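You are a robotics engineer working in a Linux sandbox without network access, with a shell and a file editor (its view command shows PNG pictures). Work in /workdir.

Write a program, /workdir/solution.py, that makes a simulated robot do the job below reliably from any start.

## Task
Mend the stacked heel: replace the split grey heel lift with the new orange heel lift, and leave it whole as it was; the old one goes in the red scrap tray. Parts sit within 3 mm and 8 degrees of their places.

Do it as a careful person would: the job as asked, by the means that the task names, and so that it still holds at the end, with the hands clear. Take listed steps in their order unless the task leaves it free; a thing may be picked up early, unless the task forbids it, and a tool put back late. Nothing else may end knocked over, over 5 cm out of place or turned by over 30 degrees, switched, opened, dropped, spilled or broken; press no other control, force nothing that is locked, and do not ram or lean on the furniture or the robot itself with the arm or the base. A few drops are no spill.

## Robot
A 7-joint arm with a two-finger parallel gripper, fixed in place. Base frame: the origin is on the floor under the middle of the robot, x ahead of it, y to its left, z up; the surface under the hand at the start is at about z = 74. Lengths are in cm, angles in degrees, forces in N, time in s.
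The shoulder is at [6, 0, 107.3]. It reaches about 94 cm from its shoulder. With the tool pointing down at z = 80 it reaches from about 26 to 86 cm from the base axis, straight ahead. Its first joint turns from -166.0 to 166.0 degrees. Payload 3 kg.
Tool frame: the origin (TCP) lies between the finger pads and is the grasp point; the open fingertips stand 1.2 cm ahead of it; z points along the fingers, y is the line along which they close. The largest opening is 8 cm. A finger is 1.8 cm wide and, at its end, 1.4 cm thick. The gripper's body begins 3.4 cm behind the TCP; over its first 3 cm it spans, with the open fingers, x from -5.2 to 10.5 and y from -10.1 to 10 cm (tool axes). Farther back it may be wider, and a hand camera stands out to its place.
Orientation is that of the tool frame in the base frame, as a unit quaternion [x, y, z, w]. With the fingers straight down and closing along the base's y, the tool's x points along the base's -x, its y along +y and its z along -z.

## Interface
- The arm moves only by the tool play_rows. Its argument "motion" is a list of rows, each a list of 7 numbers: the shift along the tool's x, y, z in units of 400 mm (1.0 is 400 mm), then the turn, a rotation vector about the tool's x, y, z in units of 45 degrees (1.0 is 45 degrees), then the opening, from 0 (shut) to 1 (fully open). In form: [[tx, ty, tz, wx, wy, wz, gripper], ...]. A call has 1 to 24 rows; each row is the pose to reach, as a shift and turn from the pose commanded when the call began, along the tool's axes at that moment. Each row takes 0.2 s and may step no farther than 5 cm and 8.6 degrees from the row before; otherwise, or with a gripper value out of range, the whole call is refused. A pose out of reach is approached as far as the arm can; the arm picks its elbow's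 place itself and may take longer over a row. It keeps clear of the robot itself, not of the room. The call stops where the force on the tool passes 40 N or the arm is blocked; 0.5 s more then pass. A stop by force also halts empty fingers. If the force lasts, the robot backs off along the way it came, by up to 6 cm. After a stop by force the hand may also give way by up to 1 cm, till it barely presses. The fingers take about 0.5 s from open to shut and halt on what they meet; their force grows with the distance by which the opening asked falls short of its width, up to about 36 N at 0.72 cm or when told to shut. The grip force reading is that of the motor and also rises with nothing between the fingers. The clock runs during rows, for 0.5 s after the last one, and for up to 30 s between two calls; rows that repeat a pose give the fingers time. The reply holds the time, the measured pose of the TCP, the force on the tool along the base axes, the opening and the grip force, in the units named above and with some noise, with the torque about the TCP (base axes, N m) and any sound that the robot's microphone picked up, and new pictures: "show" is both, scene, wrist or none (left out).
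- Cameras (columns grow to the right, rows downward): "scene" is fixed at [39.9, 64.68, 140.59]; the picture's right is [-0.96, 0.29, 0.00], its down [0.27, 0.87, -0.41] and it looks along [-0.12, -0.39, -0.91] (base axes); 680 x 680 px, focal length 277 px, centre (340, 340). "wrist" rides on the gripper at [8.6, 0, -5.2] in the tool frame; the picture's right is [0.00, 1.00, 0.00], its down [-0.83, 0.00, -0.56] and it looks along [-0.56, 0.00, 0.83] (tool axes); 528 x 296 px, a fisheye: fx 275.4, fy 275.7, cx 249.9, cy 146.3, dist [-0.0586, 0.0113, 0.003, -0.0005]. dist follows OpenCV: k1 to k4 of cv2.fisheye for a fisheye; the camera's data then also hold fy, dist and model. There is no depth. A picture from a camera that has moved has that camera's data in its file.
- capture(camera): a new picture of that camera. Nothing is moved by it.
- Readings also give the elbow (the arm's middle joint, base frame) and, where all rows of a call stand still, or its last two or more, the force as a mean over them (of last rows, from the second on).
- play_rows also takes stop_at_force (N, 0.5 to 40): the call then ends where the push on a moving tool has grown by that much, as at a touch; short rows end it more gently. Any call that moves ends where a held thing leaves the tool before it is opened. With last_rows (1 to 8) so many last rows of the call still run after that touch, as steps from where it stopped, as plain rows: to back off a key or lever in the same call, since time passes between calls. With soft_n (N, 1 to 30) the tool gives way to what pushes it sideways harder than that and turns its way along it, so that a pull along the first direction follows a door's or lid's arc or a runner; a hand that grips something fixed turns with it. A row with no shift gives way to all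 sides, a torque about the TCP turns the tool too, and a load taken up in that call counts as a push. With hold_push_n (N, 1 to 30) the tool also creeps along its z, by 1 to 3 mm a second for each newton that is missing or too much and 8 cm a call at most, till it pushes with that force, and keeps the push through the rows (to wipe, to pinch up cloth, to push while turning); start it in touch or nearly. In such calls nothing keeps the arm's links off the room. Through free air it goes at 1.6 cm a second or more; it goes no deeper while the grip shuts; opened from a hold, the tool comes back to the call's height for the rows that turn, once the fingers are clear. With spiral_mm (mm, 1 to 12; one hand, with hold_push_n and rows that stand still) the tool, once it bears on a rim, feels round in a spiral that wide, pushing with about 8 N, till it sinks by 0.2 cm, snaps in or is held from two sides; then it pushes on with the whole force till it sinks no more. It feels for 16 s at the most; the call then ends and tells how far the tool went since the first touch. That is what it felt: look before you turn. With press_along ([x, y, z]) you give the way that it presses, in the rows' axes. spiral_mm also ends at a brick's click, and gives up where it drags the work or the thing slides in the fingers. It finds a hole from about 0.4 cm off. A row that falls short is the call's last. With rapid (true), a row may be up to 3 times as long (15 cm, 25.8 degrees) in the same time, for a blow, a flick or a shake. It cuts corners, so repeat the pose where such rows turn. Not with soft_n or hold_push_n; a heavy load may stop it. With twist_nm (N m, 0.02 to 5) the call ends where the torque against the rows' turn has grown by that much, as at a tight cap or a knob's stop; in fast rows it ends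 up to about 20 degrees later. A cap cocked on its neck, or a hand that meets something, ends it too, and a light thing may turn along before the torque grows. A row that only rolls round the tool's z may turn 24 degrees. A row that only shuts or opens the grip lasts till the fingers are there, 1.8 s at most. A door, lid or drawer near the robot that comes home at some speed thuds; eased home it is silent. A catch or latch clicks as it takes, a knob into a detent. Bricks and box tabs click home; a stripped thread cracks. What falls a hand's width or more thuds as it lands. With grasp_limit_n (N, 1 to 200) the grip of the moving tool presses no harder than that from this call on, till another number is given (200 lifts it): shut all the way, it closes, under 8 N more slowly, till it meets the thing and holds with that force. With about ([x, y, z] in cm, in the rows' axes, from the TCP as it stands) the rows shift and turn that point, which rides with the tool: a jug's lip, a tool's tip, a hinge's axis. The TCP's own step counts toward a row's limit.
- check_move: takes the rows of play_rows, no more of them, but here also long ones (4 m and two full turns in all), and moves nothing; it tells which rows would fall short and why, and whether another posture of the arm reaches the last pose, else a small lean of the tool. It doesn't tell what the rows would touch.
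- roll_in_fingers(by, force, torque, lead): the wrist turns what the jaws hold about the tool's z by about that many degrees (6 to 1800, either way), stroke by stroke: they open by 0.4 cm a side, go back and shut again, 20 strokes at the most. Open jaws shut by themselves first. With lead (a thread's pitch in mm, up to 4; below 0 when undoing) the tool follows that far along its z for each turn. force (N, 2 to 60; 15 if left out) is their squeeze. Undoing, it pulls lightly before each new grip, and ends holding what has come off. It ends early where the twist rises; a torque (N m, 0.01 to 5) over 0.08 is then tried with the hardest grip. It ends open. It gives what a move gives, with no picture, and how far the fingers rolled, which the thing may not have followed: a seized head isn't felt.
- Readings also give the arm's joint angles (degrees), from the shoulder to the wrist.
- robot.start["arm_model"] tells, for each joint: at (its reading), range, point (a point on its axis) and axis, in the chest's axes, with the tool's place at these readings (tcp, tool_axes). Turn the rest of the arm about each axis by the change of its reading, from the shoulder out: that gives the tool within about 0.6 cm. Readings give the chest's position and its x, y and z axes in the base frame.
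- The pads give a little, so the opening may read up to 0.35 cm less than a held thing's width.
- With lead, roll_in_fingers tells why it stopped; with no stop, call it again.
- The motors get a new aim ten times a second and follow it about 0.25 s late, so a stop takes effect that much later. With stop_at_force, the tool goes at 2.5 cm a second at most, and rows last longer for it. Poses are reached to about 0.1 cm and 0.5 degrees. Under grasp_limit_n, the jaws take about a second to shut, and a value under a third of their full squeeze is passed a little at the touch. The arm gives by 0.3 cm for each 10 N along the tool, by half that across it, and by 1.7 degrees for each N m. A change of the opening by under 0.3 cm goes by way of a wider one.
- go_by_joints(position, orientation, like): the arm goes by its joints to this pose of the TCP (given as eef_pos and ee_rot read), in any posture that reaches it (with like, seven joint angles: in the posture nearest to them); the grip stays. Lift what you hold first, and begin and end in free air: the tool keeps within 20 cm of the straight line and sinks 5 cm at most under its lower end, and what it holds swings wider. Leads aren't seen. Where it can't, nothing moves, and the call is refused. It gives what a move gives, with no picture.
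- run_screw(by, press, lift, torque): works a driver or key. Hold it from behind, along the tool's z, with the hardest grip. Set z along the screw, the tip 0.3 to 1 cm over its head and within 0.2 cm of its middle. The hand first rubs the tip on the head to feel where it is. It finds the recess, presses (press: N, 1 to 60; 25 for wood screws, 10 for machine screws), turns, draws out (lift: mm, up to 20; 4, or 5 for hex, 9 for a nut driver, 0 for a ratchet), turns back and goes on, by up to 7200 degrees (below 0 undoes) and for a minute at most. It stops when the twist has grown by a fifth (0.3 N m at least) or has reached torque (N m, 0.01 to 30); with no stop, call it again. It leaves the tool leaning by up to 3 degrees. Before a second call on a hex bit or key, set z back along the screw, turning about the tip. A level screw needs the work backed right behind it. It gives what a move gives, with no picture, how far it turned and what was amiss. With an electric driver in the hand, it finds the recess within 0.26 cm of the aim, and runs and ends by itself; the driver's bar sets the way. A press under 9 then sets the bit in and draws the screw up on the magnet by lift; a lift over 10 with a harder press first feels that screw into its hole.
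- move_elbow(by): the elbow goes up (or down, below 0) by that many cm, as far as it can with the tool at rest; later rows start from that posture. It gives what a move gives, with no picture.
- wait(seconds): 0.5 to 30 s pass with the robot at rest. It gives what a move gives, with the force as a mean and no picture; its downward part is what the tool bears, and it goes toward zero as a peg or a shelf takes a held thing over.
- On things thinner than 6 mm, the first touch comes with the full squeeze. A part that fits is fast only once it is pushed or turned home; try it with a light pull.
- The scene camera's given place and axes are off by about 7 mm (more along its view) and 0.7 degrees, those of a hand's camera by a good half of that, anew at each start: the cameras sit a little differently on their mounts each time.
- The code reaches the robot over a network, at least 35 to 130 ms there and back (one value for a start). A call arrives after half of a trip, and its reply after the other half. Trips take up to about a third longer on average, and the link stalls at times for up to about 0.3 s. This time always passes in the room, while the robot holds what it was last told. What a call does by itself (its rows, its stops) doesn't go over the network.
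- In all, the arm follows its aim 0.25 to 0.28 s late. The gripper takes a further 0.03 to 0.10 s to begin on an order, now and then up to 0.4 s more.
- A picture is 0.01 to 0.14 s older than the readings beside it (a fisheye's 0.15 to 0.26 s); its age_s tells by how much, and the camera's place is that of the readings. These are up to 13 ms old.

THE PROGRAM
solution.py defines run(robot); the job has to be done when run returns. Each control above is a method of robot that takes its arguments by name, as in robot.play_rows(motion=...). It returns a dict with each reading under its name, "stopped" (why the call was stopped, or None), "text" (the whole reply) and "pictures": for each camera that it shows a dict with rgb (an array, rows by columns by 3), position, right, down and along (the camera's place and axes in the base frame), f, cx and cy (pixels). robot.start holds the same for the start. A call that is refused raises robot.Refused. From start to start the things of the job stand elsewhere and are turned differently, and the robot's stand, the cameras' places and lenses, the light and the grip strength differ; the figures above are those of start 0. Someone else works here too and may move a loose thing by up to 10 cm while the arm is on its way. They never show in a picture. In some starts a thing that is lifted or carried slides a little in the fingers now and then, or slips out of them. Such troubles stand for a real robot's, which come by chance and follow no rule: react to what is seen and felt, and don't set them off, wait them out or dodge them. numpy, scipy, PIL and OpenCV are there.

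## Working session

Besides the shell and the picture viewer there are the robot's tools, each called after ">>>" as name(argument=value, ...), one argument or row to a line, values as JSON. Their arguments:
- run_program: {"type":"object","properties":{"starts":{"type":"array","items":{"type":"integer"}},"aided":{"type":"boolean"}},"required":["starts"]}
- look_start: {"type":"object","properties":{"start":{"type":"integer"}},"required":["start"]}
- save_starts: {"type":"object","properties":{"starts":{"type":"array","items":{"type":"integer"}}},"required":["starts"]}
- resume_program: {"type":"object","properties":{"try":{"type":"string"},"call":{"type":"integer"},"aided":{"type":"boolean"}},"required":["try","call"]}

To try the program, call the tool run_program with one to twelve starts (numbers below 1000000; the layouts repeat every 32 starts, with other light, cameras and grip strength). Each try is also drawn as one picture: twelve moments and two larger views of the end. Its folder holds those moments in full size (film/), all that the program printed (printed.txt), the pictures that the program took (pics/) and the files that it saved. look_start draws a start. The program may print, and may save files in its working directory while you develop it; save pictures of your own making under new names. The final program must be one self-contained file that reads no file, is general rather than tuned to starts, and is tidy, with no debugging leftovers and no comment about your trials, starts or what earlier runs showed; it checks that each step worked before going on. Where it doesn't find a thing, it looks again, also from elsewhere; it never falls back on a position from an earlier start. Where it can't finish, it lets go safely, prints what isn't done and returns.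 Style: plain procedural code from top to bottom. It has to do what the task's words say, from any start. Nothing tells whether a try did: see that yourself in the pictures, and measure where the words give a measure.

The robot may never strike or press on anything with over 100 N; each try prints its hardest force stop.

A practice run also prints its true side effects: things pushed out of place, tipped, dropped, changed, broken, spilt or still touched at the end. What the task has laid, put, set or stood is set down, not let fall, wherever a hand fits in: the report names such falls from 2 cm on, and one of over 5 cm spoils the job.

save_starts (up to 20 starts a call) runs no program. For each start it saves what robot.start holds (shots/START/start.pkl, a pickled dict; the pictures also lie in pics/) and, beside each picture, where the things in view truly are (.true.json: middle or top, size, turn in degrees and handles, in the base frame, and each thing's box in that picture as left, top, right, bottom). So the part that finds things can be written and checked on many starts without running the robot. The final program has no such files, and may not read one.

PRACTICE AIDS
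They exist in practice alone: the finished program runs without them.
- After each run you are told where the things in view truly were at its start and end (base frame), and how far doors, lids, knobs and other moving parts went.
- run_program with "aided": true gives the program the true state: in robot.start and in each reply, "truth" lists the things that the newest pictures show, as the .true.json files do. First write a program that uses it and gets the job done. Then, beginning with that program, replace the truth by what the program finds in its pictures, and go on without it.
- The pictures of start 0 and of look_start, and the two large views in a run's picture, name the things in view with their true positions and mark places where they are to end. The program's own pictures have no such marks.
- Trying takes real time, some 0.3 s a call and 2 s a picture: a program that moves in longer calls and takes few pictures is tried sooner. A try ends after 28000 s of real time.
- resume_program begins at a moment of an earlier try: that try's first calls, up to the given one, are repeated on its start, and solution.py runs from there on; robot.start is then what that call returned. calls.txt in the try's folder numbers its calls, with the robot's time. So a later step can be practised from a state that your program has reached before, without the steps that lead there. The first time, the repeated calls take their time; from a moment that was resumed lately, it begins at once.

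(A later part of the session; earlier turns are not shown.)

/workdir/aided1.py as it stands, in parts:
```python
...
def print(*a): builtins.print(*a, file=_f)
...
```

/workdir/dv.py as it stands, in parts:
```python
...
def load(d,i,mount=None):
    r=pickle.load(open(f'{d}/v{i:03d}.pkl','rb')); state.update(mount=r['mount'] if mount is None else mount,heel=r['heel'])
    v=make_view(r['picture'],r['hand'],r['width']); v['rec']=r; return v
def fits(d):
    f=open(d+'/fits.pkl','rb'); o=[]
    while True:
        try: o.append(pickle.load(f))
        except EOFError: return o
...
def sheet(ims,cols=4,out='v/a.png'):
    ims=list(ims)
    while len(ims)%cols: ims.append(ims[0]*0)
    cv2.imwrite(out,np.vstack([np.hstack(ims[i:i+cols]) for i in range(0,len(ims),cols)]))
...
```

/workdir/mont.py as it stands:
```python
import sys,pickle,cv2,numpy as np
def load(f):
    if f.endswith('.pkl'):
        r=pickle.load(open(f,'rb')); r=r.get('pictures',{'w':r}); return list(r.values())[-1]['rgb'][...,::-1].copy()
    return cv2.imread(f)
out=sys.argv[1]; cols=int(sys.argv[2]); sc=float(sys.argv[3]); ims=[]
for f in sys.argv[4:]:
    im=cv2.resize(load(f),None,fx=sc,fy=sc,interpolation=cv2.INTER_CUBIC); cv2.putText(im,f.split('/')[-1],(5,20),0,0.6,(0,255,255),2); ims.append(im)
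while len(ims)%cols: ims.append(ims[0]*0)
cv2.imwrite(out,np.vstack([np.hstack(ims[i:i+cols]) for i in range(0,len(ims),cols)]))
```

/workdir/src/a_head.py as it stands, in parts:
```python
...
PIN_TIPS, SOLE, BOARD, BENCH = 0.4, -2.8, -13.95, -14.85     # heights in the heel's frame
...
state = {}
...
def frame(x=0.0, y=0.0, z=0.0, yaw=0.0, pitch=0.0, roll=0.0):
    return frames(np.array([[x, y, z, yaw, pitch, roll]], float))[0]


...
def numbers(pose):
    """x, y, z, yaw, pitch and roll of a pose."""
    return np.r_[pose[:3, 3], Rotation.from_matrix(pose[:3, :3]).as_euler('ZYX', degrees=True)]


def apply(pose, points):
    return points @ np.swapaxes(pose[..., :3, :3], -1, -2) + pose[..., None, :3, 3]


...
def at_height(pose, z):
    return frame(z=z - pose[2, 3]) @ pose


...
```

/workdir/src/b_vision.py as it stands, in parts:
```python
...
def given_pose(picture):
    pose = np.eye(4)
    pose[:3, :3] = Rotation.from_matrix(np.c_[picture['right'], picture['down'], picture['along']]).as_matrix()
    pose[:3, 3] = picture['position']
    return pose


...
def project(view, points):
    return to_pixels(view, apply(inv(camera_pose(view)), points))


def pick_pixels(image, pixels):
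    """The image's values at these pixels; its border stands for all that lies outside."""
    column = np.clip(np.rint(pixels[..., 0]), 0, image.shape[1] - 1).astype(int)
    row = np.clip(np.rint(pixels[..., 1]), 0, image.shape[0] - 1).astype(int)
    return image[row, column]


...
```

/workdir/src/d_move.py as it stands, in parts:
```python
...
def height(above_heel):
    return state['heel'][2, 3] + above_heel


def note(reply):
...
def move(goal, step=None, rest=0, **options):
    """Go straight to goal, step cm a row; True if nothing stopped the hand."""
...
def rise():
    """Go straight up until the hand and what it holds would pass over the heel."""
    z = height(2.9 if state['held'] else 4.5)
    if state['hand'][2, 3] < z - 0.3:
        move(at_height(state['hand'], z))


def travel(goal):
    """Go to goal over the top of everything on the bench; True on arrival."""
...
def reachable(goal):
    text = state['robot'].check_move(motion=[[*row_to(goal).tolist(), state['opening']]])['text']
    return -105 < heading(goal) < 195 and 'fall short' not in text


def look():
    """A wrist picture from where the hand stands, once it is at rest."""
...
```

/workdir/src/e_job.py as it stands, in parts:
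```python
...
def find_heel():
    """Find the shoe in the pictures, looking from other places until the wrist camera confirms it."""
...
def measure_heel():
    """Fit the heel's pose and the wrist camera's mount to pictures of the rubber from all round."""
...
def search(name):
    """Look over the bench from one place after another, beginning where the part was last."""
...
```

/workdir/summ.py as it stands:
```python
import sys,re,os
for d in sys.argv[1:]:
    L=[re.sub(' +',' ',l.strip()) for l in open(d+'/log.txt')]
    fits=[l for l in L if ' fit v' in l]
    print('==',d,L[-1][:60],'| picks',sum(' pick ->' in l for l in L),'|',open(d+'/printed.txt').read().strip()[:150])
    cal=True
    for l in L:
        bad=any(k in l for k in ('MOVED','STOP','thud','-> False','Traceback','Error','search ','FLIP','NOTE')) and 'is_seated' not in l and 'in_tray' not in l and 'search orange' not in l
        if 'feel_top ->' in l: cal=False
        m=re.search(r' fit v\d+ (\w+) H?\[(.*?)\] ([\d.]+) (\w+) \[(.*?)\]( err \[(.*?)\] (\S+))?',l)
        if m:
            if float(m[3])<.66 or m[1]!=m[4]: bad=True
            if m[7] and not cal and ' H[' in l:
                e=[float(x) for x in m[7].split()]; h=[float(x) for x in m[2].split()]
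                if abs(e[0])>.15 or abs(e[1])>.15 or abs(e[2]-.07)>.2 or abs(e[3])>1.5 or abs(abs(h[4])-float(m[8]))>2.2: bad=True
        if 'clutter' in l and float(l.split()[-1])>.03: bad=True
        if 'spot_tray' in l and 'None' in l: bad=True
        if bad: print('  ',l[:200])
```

>>> run_program(
  starts=[13,15,16,18,25,32],
  aided=true,
)

```text
start 13: the program ran to its end; ended at 415 s after 287 calls; force stops 1, the hardest at 40 N; side effects: none; picture: runs/010_start13/film.png
truly, at the start (base frame, cm): beige heel lift middle [76.2, 24.0, 86.3], turned 0.0 degrees; new orange heel lift middle [84.2, 7.0, 76.0], turned 0.0 degrees; brown heel lift middle [76.3, 24.0, 87.7], turned 0.0 degrees; cream heel lift middle [76.4, 24.0, 88.4], turned 0.0 degrees; rubber top piece middle [76.4, 24.0, 89.3], turned 0.0 degrees; split grey heel lift middle [76.2, 24.0, 87.0], turned 0.0 degrees; scrap top [85.2, -5.0, 75.3], turned -90.0 degrees; yellow right-foot shoe last middle [39.0, -59.8, 107.4], turned 99.0 degrees
truly, at the end (base frame, cm): beige heel lift middle [76.1, 24.0, 86.3], turned 1.0 degrees; new orange heel lift middle [76.2, 24.0, 87.0], turned 0.0 degrees; brown heel lift middle [76.3, 24.0, 87.7], turned 0.0 degrees; cream heel lift middle [76.3, 24.0, 88.4], turned 0.0 degrees; rubber top piece middle [76.4, 24.0, 89.3], turned 0.0 degrees; split grey heel lift middle [84.8, -4.8, 75.6], turned -90.0 degrees; scrap top [85.2, -5.0, 75.3], turned -90.0 degrees; heeling stand middle [85.2, 24.0, 82.1], turned 0.0 degrees; heel board middle [85.2, 24.0, 74.8], turned -90.0 degrees; red scrap tray middle [85.2, -5.0, 76.3], turned -90.0 degrees; heel leaflet middle [114.3, 16.4, 87.3], turned -91.0 degrees
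The heel is mended and the split lift is in the scrap tray.

start 15: the program ran to its end; ended at 330 s after 242 calls; force stops 0; side effects: none; picture: runs/010_start15/film.png
truly, at the start (base frame, cm): beige heel lift middle [47.5, 53.2, 86.3], turned 45.0 degrees; new orange heel lift middle [65.2, 46.9, 76.0], turned 45.0 degrees; brown heel lift middle [47.6, 53.3, 87.7], turned 45.0 degrees; cream heel lift middle [47.6, 53.3, 88.4], turned 45.0 degrees; rubber top piece middle [47.6, 53.3, 89.3], turned 45.0 degrees; split grey heel lift middle [47.5, 53.2, 87.0], turned 45.0 degrees; scrap top [71.3, 39.8, 75.3], turned -49.0 degrees
truly, at the end (base frame, cm): beige heel lift middle [47.5, 53.3, 86.3], turned 45.0 degrees; new orange heel lift middle [47.6, 53.3, 87.0], turned 45.0 degrees; brown heel lift middle [47.5, 53.2, 87.7], turned 45.0 degrees; cream heel lift middle [47.7, 53.3, 88.4], turned 45.0 degrees; rubber top piece middle [47.6, 53.3, 89.3], turned 45.0 degrees; split grey heel lift middle [71.2, 39.9, 75.6], turned -45.0 degrees; scrap top [71.3, 39.8, 75.3], turned -49.0 degrees; heeling stand middle [53.9, 59.6, 82.1], turned 45.0 degrees; heel board middle [53.9, 59.6, 74.8], turned -45.0 degrees; red scrap tray middle [71.3, 39.8, 76.3], turned -49.0 degrees; heel leaflet middle [81.2, 70.3, 87.3], turned -48.0 degrees
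The heel is mended and the split lift is in the scrap tray.

start 16: the program ran to its end; ended at 316 s after 234 calls; force stops 0; side effects: none; picture: runs/010_start16/film.png
truly, at the start (base frame, cm): beige heel lift middle [36.9, 63.8, 86.3], turned 45.0 degrees; new orange heel lift middle [54.6, 57.4, 76.0], turned 45.0 degrees; brown heel lift middle [37.0, 63.8, 87.7], turned 45.0 degrees; cream heel lift middle [37.0, 63.9, 88.4], turned 45.0 degrees; rubber top piece middle [37.1, 63.9, 89.3], turned 45.0 degrees; split grey heel lift middle [36.9, 63.8, 87.0], turned 45.0 degrees; scrap top [63.8, 49.6, 75.3], turned -45.0 degrees; yellow right-foot shoe last middle [69.8, -21.8, 107.4], turned 144.0 degrees
truly, at the end (base frame, cm): beige heel lift middle [37.0, 63.7, 86.3], turned 45.0 degrees; new orange heel lift middle [36.9, 63.8, 87.0], turned 45.0 degrees; brown heel lift middle [37.0, 63.9, 87.7], turned 45.0 degrees; cream heel lift middle [37.1, 63.9, 88.4], turned 45.0 degrees; rubber top piece middle [37.1, 63.9, 89.3], turned 45.0 degrees; split grey heel lift middle [63.3, 49.9, 75.6], turned -45.0 degrees; scrap top [63.8, 49.6, 75.3], turned -45.0 degrees; heeling stand middle [43.3, 70.1, 82.1], turned 45.0 degrees; heel board middle [43.3, 70.1, 74.8], turned -45.0 degrees; red scrap tray middle [63.8, 49.6, 76.3], turned -45.0 degrees; heel leaflet middle [68.6, 83.4, 87.3], turned -41.0 degrees
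The heel is mended and the split lift is in the scrap tray.

start 18: the program ran to its end; ended at 328 s after 233 calls; force stops 0; side effects: none; picture: runs/010_start18/film.png
truly, at the start (base frame, cm): beige heel lift middle [40.4, 60.2, 86.3], turned 45.0 degrees; new orange heel lift middle [58.1, 53.9, 76.0], turned 45.0 degrees; brown heel lift middle [40.5, 60.3, 87.7], turned 45.0 degrees; cream heel lift middle [40.5, 60.3, 88.4], turned 45.0 degrees; rubber top piece middle [40.6, 60.4, 89.3], turned 45.0 degrees; split grey heel lift middle [40.5, 60.3, 87.0], turned 45.0 degrees; scrap top [67.3, 46.1, 75.3], turned -45.0 degrees
truly, at the end (base frame, cm): beige heel lift middle [40.5, 60.2, 86.3], turned 45.0 degrees; new orange heel lift middle [40.4, 60.3, 87.0], turned 45.0 degrees; brown heel lift middle [40.5, 60.3, 87.7], turned 45.0 degrees; cream heel lift middle [40.6, 60.4, 88.4], turned 45.0 degrees; rubber top piece middle [40.6, 60.4, 89.3], turned 45.0 degrees; split grey heel lift middle [66.5, 46.6, 75.6], turned -45.0 degrees; scrap top [67.4, 46.1, 75.3], turned -45.0 degrees; heeling stand middle [46.8, 66.6, 82.1], turned 45.0 degrees; heel board middle [46.8, 66.6, 74.8], turned -45.0 degrees; red scrap tray middle [67.4, 46.1, 76.3], turned -45.0 degrees; heel leaflet middle [68.7, 82.7, 87.3], turned -44.0 degrees
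The heel is mended and the split lift is in the scrap tray.

start 25: the program ran to its end; ended at 386 s after 273 calls; force stops 8, the hardest at 48 N; side effects: none; picture: runs/010_start25/film.png
truly, at the start (base frame, cm): beige heel lift middle [33.3, 60.2, 86.3], turned 45.0 degrees; new orange heel lift middle [51.1, 53.9, 76.0], turned 45.0 degrees; brown heel lift middle [33.4, 60.3, 87.7], turned 45.0 degrees; cream heel lift middle [33.5, 60.4, 88.4], turned 45.0 degrees; rubber top piece middle [33.5, 60.4, 89.3], turned 45.0 degrees; split grey heel lift middle [33.4, 60.3, 87.0], turned 45.0 degrees; scrap top [59.1, 48.8, 75.3], turned 135.0 degrees; heeling stand middle [39.7, 66.6, 82.1], turned 45.0 degrees
truly, at the end (base frame, cm): beige heel lift middle [33.5, 60.5, 86.3], turned 44.0 degrees; new orange heel lift middle [33.5, 60.6, 87.0], turned 44.0 degrees; brown heel lift middle [33.6, 60.6, 87.7], turned 45.0 degrees; cream heel lift middle [33.7, 60.6, 88.4], turned 45.0 degrees; rubber top piece middle [31.2, 55.3, 75.3], turned -86.0 degrees; split grey heel lift middle [58.5, 49.0, 75.6], turned -44.0 degrees; scrap top [59.1, 48.9, 75.3], turned 135.0 degrees; heeling stand middle [39.9, 66.8, 82.1], turned 45.0 degrees; heel board middle [39.7, 66.7, 74.8], turned -45.0 degrees; red scrap tray middle [59.1, 48.9, 76.3], turned 135.0 degrees
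Stopped: the rubber part could not be placed. Not done: stack the orange, brown, cream and rubber parts; press the rubber home.

start 32: the program ran to its end; ended at 308 s after 221 calls; force stops 0; side effects: none; picture: runs/010_start32/film.png
truly, at the start (base frame, cm): beige heel lift middle [40.4, 46.1, 86.3], turned 45.0 degrees; new orange heel lift middle [58.1, 39.8, 76.0], turned 45.0 degrees; brown heel lift middle [40.5, 46.2, 87.7], turned 45.0 degrees; cream heel lift middle [40.5, 46.2, 88.4], turned 45.0 degrees; rubber top piece middle [40.6, 46.2, 89.3], turned 45.0 degrees; split grey heel lift middle [40.5, 46.1, 87.0], turned 45.0 degrees; scrap top [67.3, 32.0, 75.3], turned -45.0 degrees; heeling stand middle [46.8, 52.5, 82.1], turned 45.0 degrees
truly, at the end (base frame, cm): beige heel lift middle [40.4, 46.1, 86.3], turned 45.0 degrees; new orange heel lift middle [40.4, 46.2, 87.0], turned 45.0 degrees; brown heel lift middle [40.6, 46.2, 87.7], turned 45.0 degrees; cream heel lift middle [40.6, 46.2, 88.4], turned 44.0 degrees; rubber top piece middle [40.6, 46.3, 89.3], turned 45.0 degrees; split grey heel lift middle [66.9, 32.1, 75.6], turned -44.0 degrees; scrap top [67.4, 32.0, 75.3], turned -45.0 degrees; heeling stand middle [46.8, 52.5, 82.1], turned 45.0 degrees; heel board middle [46.8, 52.5, 74.8], turned -45.0 degrees; heel leaflet middle [67.5, 69.8, 87.3], turned -44.0 degrees; red scrap tray middle [67.4, 32.0, 76.3], turned -45.0 degrees
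The heel is mended and the split lift is in the scrap tray.
```

```bash
cd /workdir; python summ.py runs/010*
```

```text
== runs/010_start13 414.9 END real 491 s heel [76.32 24. 88.91 -0.03 0. 0. ] mou | picks 10 | The heel is mended and the split lift is in the scrap tray.
   215.6 heard: thud
   215.6 STOP stopped in row 10: the held thing left the tool; the commanded pose is now the measured one [80.12, 17.08, 91.76] 0.52
   224.0 fit v25 orange [ 4.73 -5.86 -14.17 -1.27 -1.33 -1.69] 0.39 cream [-0.47 0.01 0.02] err [-0.32 6.04 -0.13 -1.3 ] 0
   252.9 STOP stopped in row 13: the force on the tool passed its limit at 40 N (the readings are from after the stop); the [63.07, 3.99, 75.26] 5.83
   274.2 STOP stopped in row 4: the held thing left the tool; the commanded pose is now the measured one [63.95, 3.82, 76.69] 0.22
== runs/010_start15 330.4 END real 415 s heel [47.58 53.28 88.91 45.03 0. 0. ] m | picks 9 | The heel is mended and the split lift is in the scrap tray.
== runs/010_start16 315.5 END real 416 s heel [36.97 63.85 88.93 45.14 0. 0. ] m | picks 8 | The heel is mended and the split lift is in the scrap tray.
   213.0 MOVED brown heel lift [27.8 54.5 74.3] [23.3 54. 74.4] 46.0 0
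   213.8 MOVED brown heel lift [23.3 54. 74.4] [20.6 53.8 74.3] 54.0 0
   213.8 fit v27 brown [-13.12 -0.01 -14.9 -1.46 -0.06 -0.05] 0.09 cream [0. 0.01 0.04] err [ 4.77 -5.33 0.06 -10.31] 0
== runs/010_start18 328.3 END real 421 s heel [40.54 60.32 88.92 44.95 0. 0. ] m | picks 8 | The heel is mended and the split lift is in the scrap tray.
== runs/010_start25 386.2 END real 532 s heel [33.46 60.33 88.89 44.85 0. 0. ] m | picks 14 | Stopped: the rubber part could not be placed. Not done: stack the orange, brown, cream and rubber parts; press the rubber home.
   60.7 heard: thud
   60.7 STOP stopped in row 8: the held thing left the tool; the commanded pose is now the measured one [32.82, 51.96, 91.83] 0.55
   64.7 fit v11 rubber [ -5.11 -4.33 -13.26 0.71 1.64 -1.48] 0.18 grey [-1.42 -0.11 -0.16] err [ 1.85 1.58 0.68 131.56] 165
   64.7 fit v11 rubber [ -5.79 -2.54 -12.92 -134.49 0.49 4.6 ] 0.48 rubber [-1.34 -0.16 -0.25] err [ 0.93 -0.11 1.02 -3.64] 165
   64.7 fit v11 rubber [ -3. -0.92 -14.66 -3.9 0.42 -2.06] 0.36 rubber [-1.39 -0.16 -0.25] err [ -2.12 0.94 -0.72 126.96] 165
   64.7 fit v11 rubber [ 4.2 -1.84 -12.84 -87.22 1.41 1.54] 0.34 grey [-0.99 -0.18 -0.13] err [-6.13 6.99 1.1 43.63] 165
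   64.7 fit v11 rubber [ -6.89 -2.9 -12.37 1.33 -1.44 0.79] 0.41 rubber [-1.32 -0.14 -0.24] err [ 1.93 -0.7 1.57 132.18] 165
   64.7 search rubber
   77.5 STOP stopped in row 4: the force on the tool passed its limit at 40 N (the readings are from after the stop); the c [31.27, 55.12, 83.4] 7.98
   78.4 fit v13 rubber [ -5.16 -2.35 -13.35 -130.77 3.64 5.65] 0.64 rubber [-1.36 -0.13 -0.24] err [0.38 0.25 0.59 0.08] 165
   221.8 MOVED new orange heel lift [38.2 36.9 74.4] [38. 36.6 74.3] 45.0 0
   327.0 fit v36 rubber [ -5.16 -2.37 -13.34 -130.79 4.22 8.3 ] 0.62 rubber [-1.32 -0.14 -0.24] err [0.39 0.26 0.6 0.06] 165
   329.9 STOP stopped in row 2: the force on the tool passed its limit at 44 N (the readings are from after the stop); the c [31.45, 55.36, 82.85] 6.05
   335.0 pick -> False
   336.4 STOP stopped in row 2: the force on the tool passed its limit at 40 N (the readings are from after the stop); the c [31.28, 54.98, 82.86] 7.46
   340.2 STOP stopped in row 2: the force on the tool passed its limit at 43 N (the readings are from after the stop); the c [31.36, 55.18, 82.52] 6.06
   345.0 pick -> False
   349.7 STOP stopped in row 2: the force on the tool passed its limit at 48 N (the readings are from after the stop); the c [31.31, 55.33, 82.43] 6.09
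   354.5 pick -> False
   359.2 STOP stopped in row 1: the force on the tool passed its limit at 40 N (the readings are from after the stop); the c [30.96, 55.25, 80.28] 6.04
   364.3 pick -> False
   368.8 STOP stopped in row 1: the force on the tool passed its limit at 40 N (the readings are from after the stop); the c [31.1, 55.72, 80.21] 6.1
   373.7 pick -> False
   378.3 STOP stopped in row 1: the force on the tool passed its limit at 40 N (the readings are from after the stop); the c [31.21, 55.68, 80.2] 6.09
   383.1 pick -> False
== runs/010_start32 308.1 END real 411 s heel [40.55 46.17 88.91 45.06 0. 0. ] m | picks 8 | The heel is mended and the split lift is in the scrap tray.
```

```bash
cd /workdir; sed 's/  */ /g' runs/010_start13/log.txt | awk '$1>205 && $1<300' | grep -v "sight ->\|is_seated" | cut -c1-170; echo; sed 's/  */ /g' runs/010_start25/log.txt | awk '($1>48 && $1<80) || ($1>205 && $1<250)' | grep -v "sight ->\|is_seated"| cut -c1-170; grep -B3 -A3 "pick -> True" runs/010_start15/log.txt | grep -c .; grep -n " thread\| park" runs/010_start15/log.txt; python mont.py v/a.png 3 1.2 runs/010_start25/pics/*wrist.png >/dev/null; python - <<'EOF'
from dv import *
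ims=[]
for d,i in (('runs/010_start25',11),('runs/010_start25',12),('runs/010_start25',13),('runs/010_start25',37),('runs/010_start13',25),('runs/010_start13',26)):
    v=load(d,i); ims.append(cv2.resize((255*(v['rgb'][...,::-1]/255.)**.65).astype(np.uint8),None,fx=1.2,fy=1.2,interpolation=cv2.INTER_CUBIC))
sheet(ims,3)
EOF
```

```text
 207.6 lower free left -0.25 [ 8.5 -16.94 -12.17 -0.43 -0.12 -0.34] [-0.7, 0.0, -0.6]
 209.0 shut 5.36 [ 8.53 -16.96 -12.12 -0.43 -0.23 -0.34] [0.5, -0.6, -0.3]
 210.5 pick -> True
 210.5 thread
 215.6 heard: thud
 215.6 STOP stopped in row 10: the held thing left the tool; the commanded pose is now the measured one [80.12, 17.08, 91.76] 0.52
 217.1 sight orange
 224.0 fit v25 orange [ 4.73 -5.86 -14.17 -1.27 -1.33 -1.69] 0.39 cream [-0.47 0.01 0.02] err [-0.32 6.04 -0.13 -1.3 ] 0
 224.0 fit v25 orange [ 5. -11.84 -13.97 -0.32 -0.72 -0.08] 0.98 orange [-0.37 0.47 0.54] err [-0.06 0.06 0.07 -0.34] 0
 224.0 fit v25 orange [ 5. -11.85 -13.96 -0.05 0. 0. ] 0.97 orange [-0.37 0.46 0.55] err [-0.05 0.05 0.08 -0.07] 0
 230.4 fit v26 orange [ 4.99 -11.81 -13.97 -0.44 -0.33 0.24] 0.93 orange [-0.17 0.4 0.49] err [-0.07 0.09 0.07 -0.47] 0
 230.4 fit v26 orange [ 4.98 -11.82 -13.96 -0.27 0. 0. ] 0.93 orange [-0.17 0.4 0.49] err [-0.07 0.08 0.08 -0.29] 0
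 230.4 pick orange [-76.31 -24.04 -87.61 90.03 0. 0. ]
 236.1 lower free left -0.01 [ 5.13 -11.76 -12.77 89.62 -0.08 -0.08] [0.8, 0.6, 2.5]
 237.5 shut 5.83 [ 5.14 -11.78 -12.78 89.54 0. 0. ] [-1.2, -0.5, 3.2]
 239.0 pick -> True
 239.0 park
 246.0 fit v27 orange H[ -0.04 -0.04 -1.17 -89.75 -0.04 -0.07] 0.99 orange [-0.57 0.47 0.48] err [-0.04 -0.01 0.05 -0.23] 0
 246.0 clutter v27 [-13. -20. -14.85 -0. 0. 0. ] -> 0.00
 246.0 set_down [-13. -20. -14.85 -0. 0. 0. ]
 252.9 STOP stopped in row 13: the force on the tool passed its limit at 40 N (the readings are from after the stop); the [63.07, 3.99, 75.26] 5.83
 252.9 lower touch left 1.33 [-13.24 -20.02 -13.65 89.54 -0.08 0.08] [0.3, 1.1, 0.1]
 255.6 set_down -> True
 255.6 sight orange
 262.8 fit v28 orange [-13.15 -20.08 -14.87 0.07 -0.1 -0.18] 0.95 orange [-0.22 0.4 0.52] err [-0. 0.03 0.07 0.04] 0
 262.8 fit v28 orange [-13.15 -20.08 -14.86 0.07 0. 0. ] 0.95 orange [-0.22 0.4 0.52] err [-0.01 0.03 0.08 0.04] 0
 262.8 pick orange [-75.61 -24.04 -87.61 0.03 0. 0. ]
 270.4 lower free left 0.01 [-12.36 -20.19 -13.65 0.25 -0.11 -0. ] [0.9, -0.4, 0.7]
 271.9 shut 5.34 [-12.37 -20.2 -13.67 0.25 0. 0. ] [-0.2, -0.5, 0.3]
 274.2 STOP stopped in row 4: the held thing left the tool; the commanded pose is now the measured one [63.95, 3.82, 76.69] 0.22
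 275.7 sight orange
 277.8 fit v29 orange [-13.29 -20.08 -14.85 0.28 -0.14 0.21] 0.93 orange [-0.2 0.39 0.51] err [0.05 0.03 0.09 0.25] 0
 277.8 fit v29 orange [-13.3 -20.08 -14.85 0.27 0. 0. ] 0.93 orange [-0.2 0.39 0.51] err [0.05 0.03 0.09 0.24] 0
 277.8 pick orange [-75.61 -24.04 -87.61 0.03 0. 0. ]
 284.6 lower free left 0.05 [-12.55 -20. -13.6 0.37 0.11 0. ] [-0.8, 0.3, 0.8]
 286.2 shut 5.37 [-12.6 -20. -13.64 0.37 -0.23 0.34] [0.5, 0.2, 0.4]
 287.6 pick -> True
 287.6 thread
 295.2 fit v30 orange H[-0.68 0.02 -1.32 0.1 4.32 -0.31] 0.97 orange [-0.6 0.45 0.5 ] err [-0.03 -0.02 0.06 0.35] 4

 48.1 fit v10 rubber [-0.01 0.02 0.01 -0.02 -0.16 -0.04] 1.00 rubber [-1.86 -0.13 -0.22] err [ 0.01 -0. 0.05 -0.17] 0
 48.1 fit v10 rubber [-0.01 0.02 0.02 -0.02 0. 0. ] 1.00 rubber [-1.87 -0.13 -0.23] err [ 0.01 -0. 0.06 -0.17] 0
 48.1 pick rubber [-65.78 -19.67 -87.61 -44.85 0. 0. ]
 54.0 lower free left -0.09 [ 0.66 0.07 1.19 0.33 -0.21 -0.09] [-0.1, -0.1, -0.8]
 56.4 shut 4.66 [ 0.68 0.02 1.31 -0.18 0.09 -0.21] [0.3, -0.5, 0.1]
 57.7 heard: pop
 57.7 pick -> True
 57.7 park
 60.7 heard: thud
 60.7 STOP stopped in row 8: the held thing left the tool; the commanded pose is now the measured one [32.82, 51.96, 91.83] 0.55
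 62.1 sight rubber
 64.7 fit v11 rubber [ -5.11 -4.33 -13.26 0.71 1.64 -1.48] 0.18 grey [-1.42 -0.11 -0.16] err [ 1.85 1.58 0.68 131.56] 165
 64.7 fit v11 rubber [ -5.79 -2.54 -12.92 -134.49 0.49 4.6 ] 0.48 rubber [-1.34 -0.16 -0.25] err [ 0.93 -0.11 1.02 -3.64] 165
 64.7 fit v11 rubber [ -3. -0.92 -14.66 -3.9 0.42 -2.06] 0.36 rubber [-1.39 -0.16 -0.25] err [ -2.12 0.94 -0.72 126.96] 165
 64.7 fit v11 rubber [ 4.2 -1.84 -12.84 -87.22 1.41 1.54] 0.34 grey [-0.99 -0.18 -0.13] err [-6.13 6.99 1.1 43.63] 165
 64.7 fit v11 rubber [ -6.89 -2.9 -12.37 1.33 -1.44 0.79] 0.41 rubber [-1.32 -0.14 -0.24] err [ 1.93 -0.7 1.57 132.18] 165
 64.7 search rubber
 71.9 spot_tray v12 -> [ 7.91 -25.33 -13.95 89.82 0. 0. ]
 71.9 fit v12 rubber [ -5.18 -1.98 -13.73 -132.99 2.46 -0.27] 0.79 rubber [-1.29 -0.15 -0.25] err [ 0.11 -0.01 0.21 -2.14] 165
 77.5 STOP stopped in row 4: the force on the tool passed its limit at 40 N (the readings are from after the stop); the c [31.27, 55.12, 83.4] 7.98
 78.4 fit v13 rubber [ -5.16 -2.35 -13.35 -130.77 3.64 5.65] 0.64 rubber [-1.36 -0.13 -0.24] err [0.38 0.25 0.59 0.08] 165
 78.4 bring cream park is_aside
 78.4 sight cream
 205.2 shut 5.85 [ 8.13 -16.89 -11.88 90.12 -0.34 0.39] [0.7, -0.6, -0.5]
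 206.5 pick -> True
 206.5 park
 213.5 fit v26 orange H[ -0.03 -0.08 -1.24 -90.05 -0.21 -0.29] 1.00 orange [-0.52 0.47 0.46] err [-0.02 0.04 0.05 -0.08] 0
 213.5 clutter v26 [-13. -20. -14.85 -0. 0. 0. ] -> 0.00
 213.5 set_down [-13. -20. -14.85 -0. 0. 0. ]
 220.6 lower touch left 1.31 [-13.11 -19.93 -13.6 89.97 0.19 0.17] [-0.5, -0.2, 0.0]
 221.8 MOVED new orange heel lift [38.2 36.9 74.4] [38. 36.6 74.3] 45.0 0
 223.2 set_down -> True
 223.2 sight orange
 230.6 fit v27 orange [-13.41 -20.06 -14.82 0.31 0.12 -0.14] 0.94 orange [-0.27 0.43 0.52] err [ 0.05 -0.04 0.1 0.17] 0
 230.6 fit v27 orange [-13.4 -20.06 -14.82 0.31 0. 0. ] 0.94 orange [-0.27 0.43 0.52] err [ 0.05 -0.04 0.1 0.16] 0
 230.6 pick orange [-65.78 -19.67 -87.59 -44.85 0. 0. ]
 237.2 lower touch left -0.02 [-12.79 -20.11 -13.64 0.33 0.06 0.15] [0.1, -0.6, -0.2]
 239.9 shut 5.34 [-12.77 -20.1 -13.57 0.79 0.11 0.04] [-0.2, 0.0, 1.0]
 241.4 pick -> True
 241.4 thread
 249.1 fit v28 orange H[-0.57 -0.02 -1.27 -0.57 -0.16 -0. ] 0.99 orange [-0.59 0.46 0.48] err [-0.01 -0.04 0.04 -0.44] 0
71
16:  39.8  bring rubber park is_aside
27:  51.0    park
37:  66.0  bring cream park is_aside
47:  78.5    park
57:  94.0  bring brown park is_aside
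67: 108.3    park
101: 162.7  bring orange thread is_seated
114: 184.2    park
130: 214.8    thread
138: 230.8  bring brown thread is_seated
149: 247.2    thread
157: 263.7  bring cream thread is_seated
168: 277.1    thread
176: 292.7  bring rubber thread is_seated
187: 306.7    thread
```

View /workdir/v/a.png

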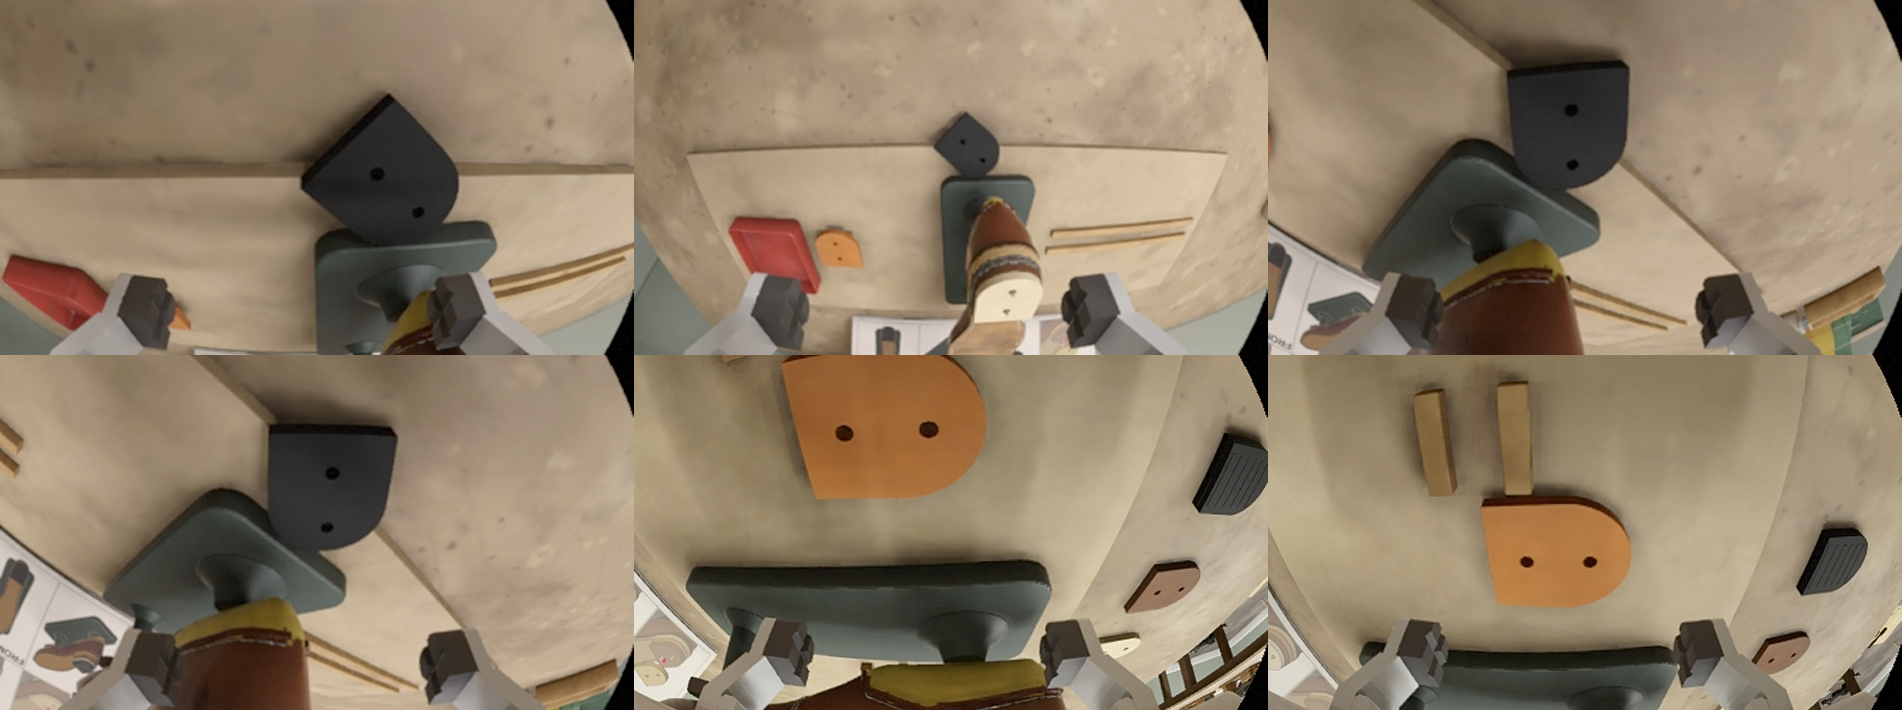

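```bash
cd /workdir; cat > probe.py <<'EOF'

def run(robot):
    state.clear(); state.update(robot=robot, held=None, opening=1.0, latched=True, places={}); note(robot.start)
    state['mount'] = inv(state['hand']) @ given_pose(robot.start['pictures']['wrist'])
    c = robot.start['pictures']['scene']; H0 = state['hand']
    def snap(tag):
        r = robot.play_rows(motion=[[0.]*6+[1.]]*2, show='scene'); note(r)
        _pk.dump(dict(picture=r['pictures']['scene'], hand=state['hand']), open(tag+'.pkl', 'wb'))
    print(c['position'], c['along'], c['f'])
    d = np.array(c['along']); P = np.array([float(x) for x in PROBE])
    a = np.degrees(np.arctan2(*(P - c['position'])[1::-1]))
    for k, yaw in enumerate((a - 90, a, a + 90, a + 180, a+135, a-135)):
        g = frame(*P, yaw)
        if reachable(g): move(g); snap('h%d' % k)
    move(H0); find_heel(); measure_heel(); heel = state['heel']
    for x, y, z, yaw, lean in ((3, -15, -6, 90, -30), (12, -15, -6, 90, -30), (-14, 0, -6, 0, -30), (3, 15, -6, -90, -30)):
        g = heel @ frame(x, y, z, yaw, lean)
        if reachable(g): travel(at_height(g, height(5))); move(g); look()
    rise()
EOF
python - <<'EOF'
import pickle,numpy as np
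for i in range(40):
    c=pickle.load(open(f'/workdir/shots/{i}/start.pkl','rb'))['pictures']['scene']
    if c['along'][2]>-.72: print(i,c['position'],c['along'],c['f'])
EOF
```

```text
4 [ 22.43  64.61 156.76] [ 0.5242 -0.4825 -0.7017] 263.8
5 [  5.45  64.63 140.76] [ 0.5483 -0.4484 -0.7059] 345.8
7 [ 22.48  64.67 140.76] [ 0.5858 -0.4006 -0.7045] 307.1
10 [  5.51  64.71 140.76] [ 0.6242 -0.3563 -0.6953] 286.9
11 [  5.61  65.03 140.79] [ 0.7449  0.0283 -0.6666] 267.7
13 [  5.42  49.54 140.81] [ 0.5142 -0.5681 -0.6426] 306.8
21 [  5.66  49.83 140.89] [ 0.812  -0.2102 -0.5445] 287.5
24 [  5.58  49.96 140.77] [ 0.7144 -0.045  -0.6983] 339.8
28 [  5.62  64.81 140.83] [ 0.7559 -0.2345 -0.6113] 282.7
35 [  5.68  49.77 140.96] [ 0.8345 -0.2929 -0.4668] 256.4
36 [  5.45  64.59 140.79] [ 0.5543 -0.5025 -0.6635] 351.7
38 [  5.4   64.59 156.76] [ 0.4981 -0.4987 -0.7094] 328.6
```

```bash
cd /workdir; (cat main.py src/z_dev.py; echo "PROBE=(40,38,120)"; cat probe.py) > solution.py
```

```text
(no output)
```

>>> run_program(
  starts=[21],
)

```text
start 21: the program ran to its end; ended at 88 s after 57 calls; force stops 0; side effects: none; picture: runs/011_start21/film.png
truly, at the start (base frame, cm): beige heel lift middle [36.9, 56.7, 86.3], turned 45.0 degrees; new orange heel lift middle [54.6, 50.4, 76.0], turned 45.0 degrees; brown heel lift middle [36.9, 56.8, 87.7], turned 45.0 degrees; cream heel lift middle [37.0, 56.8, 88.4], turned 45.0 degrees; rubber top piece middle [37.0, 56.9, 89.3], turned 45.0 degrees; split grey heel lift middle [36.9, 56.7, 87.0], turned 45.0 degrees; scrap top [63.8, 42.6, 75.3], turned -45.0 degrees
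truly, at the end (base frame, cm): beige heel lift middle [36.9, 56.7, 86.3], turned 45.0 degrees; new orange heel lift middle [54.6, 50.4, 76.0], turned 45.0 degrees; brown heel lift middle [36.9, 56.8, 87.7], turned 45.0 degrees; cream heel lift middle [37.0, 56.8, 88.4], turned 45.0 degrees; rubber top piece middle [37.0, 56.9, 89.3], turned 45.0 degrees; split grey heel lift middle [36.9, 56.7, 87.0], turned 45.0 degrees; scrap top [63.8, 42.6, 75.3], turned -45.0 degrees; heeling stand middle [43.2, 63.1, 82.1], turned 45.0 degrees; heel board middle [43.2, 63.1, 74.8], turned -45.0 degrees; red scrap tray middle [63.8, 42.6, 76.3], turned -45.0 degrees
[  5.66  49.83 140.89] [ 0.81 -0.21 -0.54] 287.5
```

```bash
cd /workdir; cat > geo.py <<'EOF'
from dv import *
d='runs/011_start21'
def rect(v,O,a,b,ra,rb,s=16):
    A,B=np.meshgrid(np.arange(ra[0]*s,ra[1]*s)/s,np.arange(rb[1]*s,rb[0]*s,-1)/s)
    P=apply(O,A[...,None]*np.array(a)+B[...,None]*np.array(b)); m=project(v,P).astype(np.float32)
    im=cv2.remap((255*(v['rgb'][...,::-1]/255.)**.7).astype(np.uint8),m[...,0],m[...,1],cv2.INTER_CUBIC)
    for k in range(ra[0],ra[1]):
        if k%2==0: im[::(2 if k%10==0 else 6),(k-ra[0])*s]=(0,0,255); cv2.putText(im,str(k),((k-ra[0])*s-6,im.shape[0]-4),0,.35,(255,0,0))
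    for k in range(rb[1],rb[0],-1):
        if k%2==0: im[(rb[1]-k)*s,::(2 if k%10==0 else 6)]=(0,0,255); cv2.putText(im,str(k),(2,(rb[1]-k)*s+4),0,.35,(255,0,0))
    return im
ims=[]
for f in sorted(glob.glob(d+'/h?.pkl')):
    r=pickle.load(open(f,'rb')); v=r['picture']; e=(inv(r['hand'])@given_pose(v))[:3,3]; print(f,e)
    a=np.cross([0,0,1],e); a/=norm(a); print(a)
    ims.append(rect(v,r['hand'],a,(0,0,1),(-15,15),(-3,27)))
sheet(ims,3)
ims=[]
for i in range(10,14):
    if not os.path.exists(d+'/v%03d.pkl'%i): continue
    v=load(d,i); h=numbers(inv(state['heel'])@v['hand']); print(h)
    ims.append(rect(v,state['heel'],(1,0,0),(0,0,1),(-8,24),(-16,3),20) if abs(h[3])>45 else rect(v,state['heel'],(0,1,0),(0,0,1),(-16,16),(-16,3),20))
sheet(ims,2,'v/b.png')
EOF
python geo.py
```

```text
runs/011_start21/h1.pkl [-36.32   0.02  20.97]
[-0. -1.  0.]
runs/011_start21/h2.pkl [-0.05 36.25 20.84]
[-1. -0.  0.]
runs/011_start21/h3.pkl [36.33 -0.06 20.8 ]
[ 0.  1. -0.]
runs/011_start21/h4.pkl [25.74 25.69 20.83]
[-0.71  0.71  0.  ]
runs/011_start21/h5.pkl [ 25.9  -25.6   20.89]
[ 0.7   0.71 -0.  ]
[  2.99 -15.07  -6.    90.03 -30.11   0.03]
[ 11.86 -14.97  -5.83  90.03 -30.11   0.03]
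[-13.93   0.    -6.1    0.26 -29.77   0.02]
```

View /workdir/v/a.png

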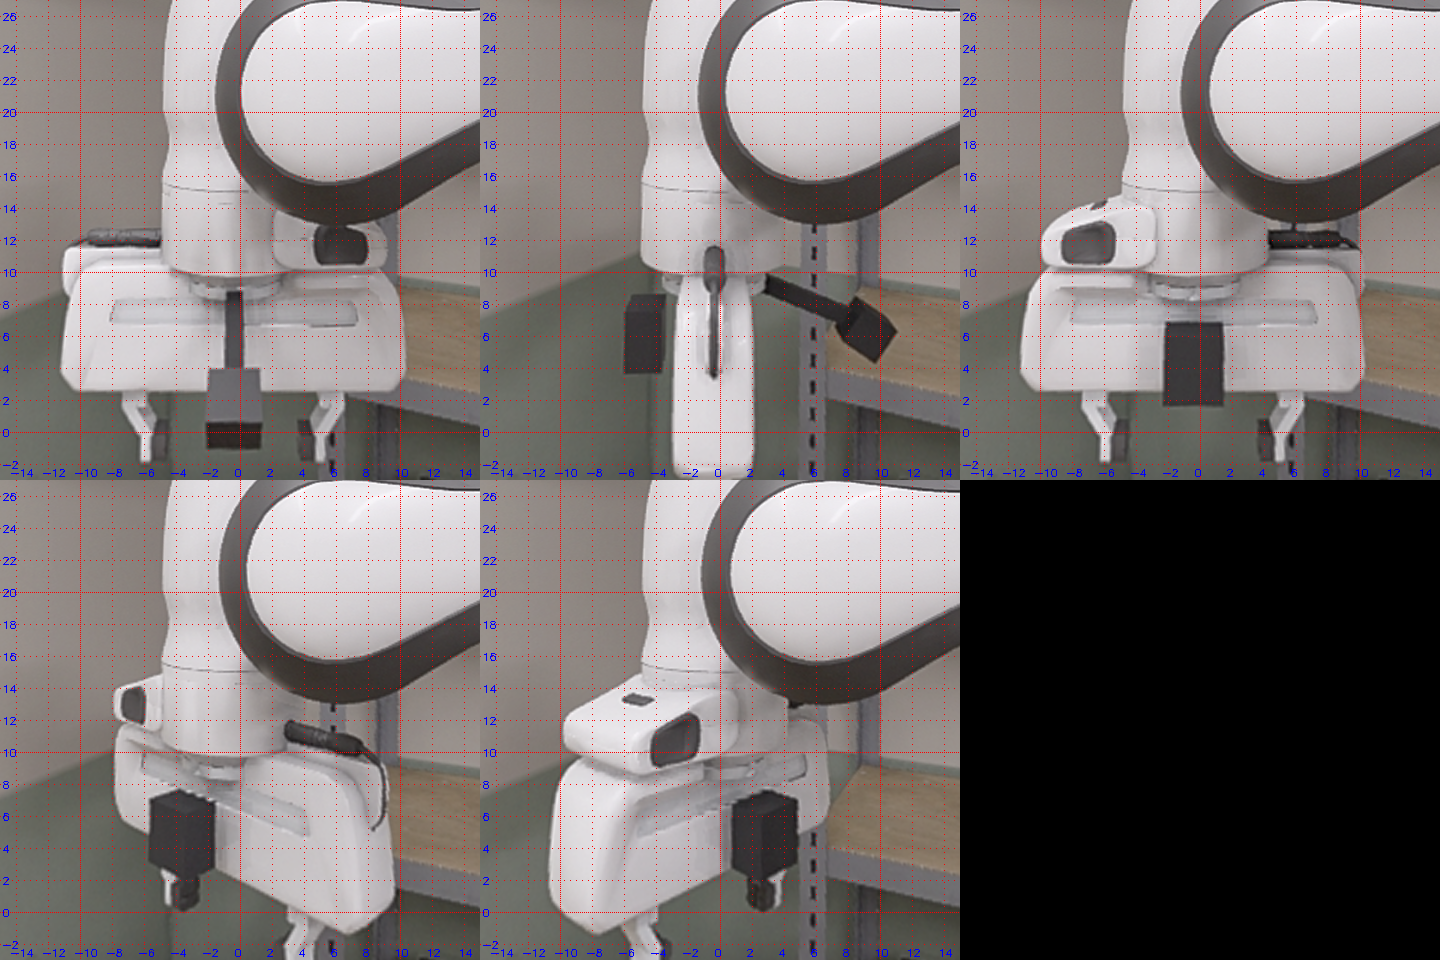

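View /workdir/v/b.png

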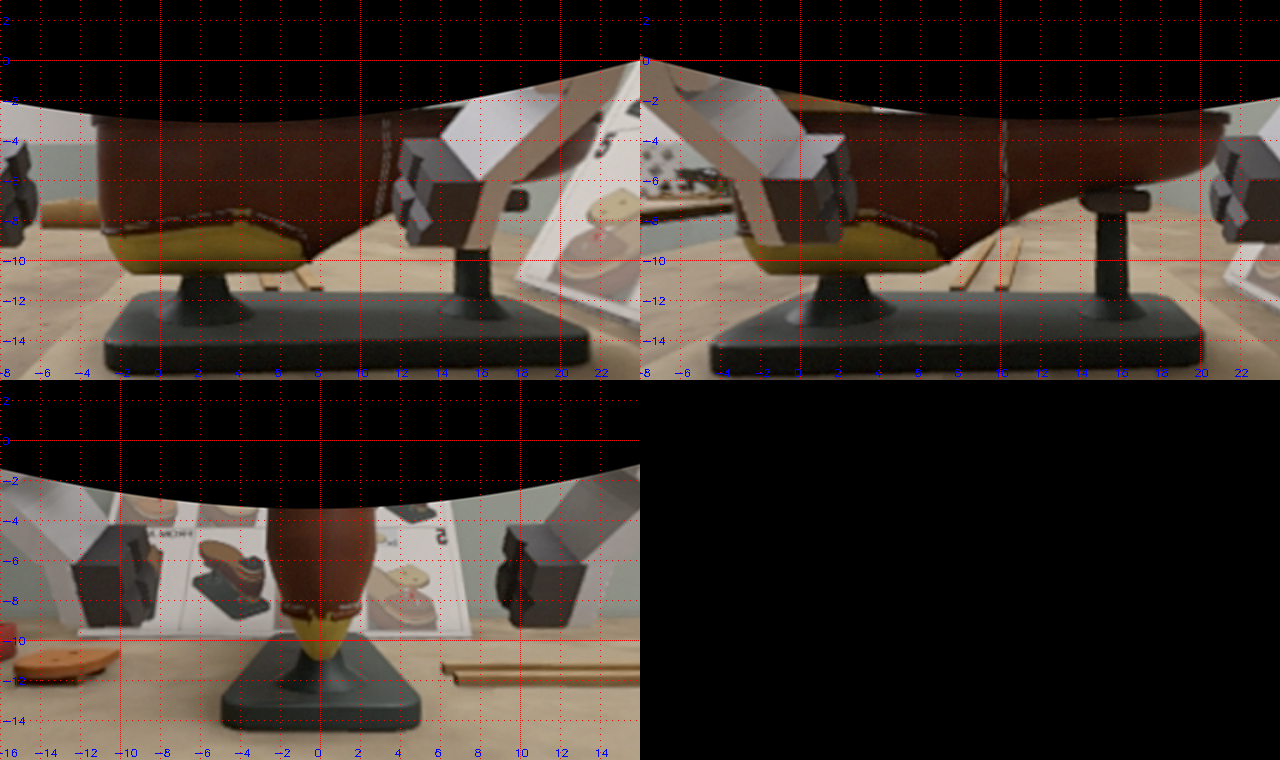

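```bash
cd /workdir; cat > geo2.py <<'EOF'
from dv import *
exec(open('geo.py').read().split("ims=[]")[0].split("d='runs/011_start21'")[1])
ims=[]
v=load('runs/010_start13',26); ims.append(rect(v,state['heel']@frame(z=BOARD+.8),(1,0,0),(0,1,0),(-6,24),(-24,0),20))
v=load('runs/010_start25',12); ims.append(rect(v,state['heel']@frame(z=BOARD+.8),(1,0,0),(0,1,0),(-6,24),(0,24),20))
v=load('runs/010_start13',26); ims.append(rect(v,state['heel']@frame(z=-12.7),(1,0,0),(0,1,0),(-6,24),(-18,6),20))
sheet(ims,3)
for d in sorted(glob.glob('runs/010*')):
    for f in fits(d):
        if f['name']=='orange' and f['held'] and norm(numbers(inv(f['heel'])@f['pose'])[:2])<1.5:
            v=load(d,f['view']); px=project(v,apply(state['heel'],np.array([[-2.2,y,-2.1] for y in(-1,-.7,.7,1)]))); print(np.median(pick_pixels(v['tone'],px),0))
import re,collections
D=collections.defaultdict(list)
for f in glob.glob('runs/01*/log.txt'):
    for l in open(f):
        m=re.search(r' fit v\d+ (\w+) H?\[(.*?)\] ([\d.]+) (\w+) \[(.*?)\]',l)
        if m and float(m[3])>.7: D[m[1]].append([float(x) for x in m[5].split()])
for k,x in D.items(): print(k,len(x),*np.percentile(x,[0,50,100],axis=0))
EOF
python geo2.py
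```

```text
[-0.04  0.07  0.16]
[-0.04  0.07  0.18]
[0.09 0.07 0.17]
[-0.17  0.07  0.18]
[0.07 0.06 0.14]
[-0.02  0.07  0.16]
rubber 103 [-2.14 -0.17 -0.27] [-1.78 -0.15 -0.23] [-1.29 -0.12 -0.2 ]
cream 60 [-0.15 -0.07 -0.02] [ 0.2  -0.04  0.01] [ 0.3  -0.01  0.05]
brown 62 [-1.22  0.23  0.05] [-0.76  0.28  0.1 ] [-0.29  0.3   0.12]
grey 29 [-0.5  -0.1  -0.14] [-0.28 -0.09 -0.12] [-0.05 -0.07 -0.11]
orange 50 [-0.79  0.33  0.4 ] [-0.28  0.43  0.51] [-0.01  0.52  0.55]
```

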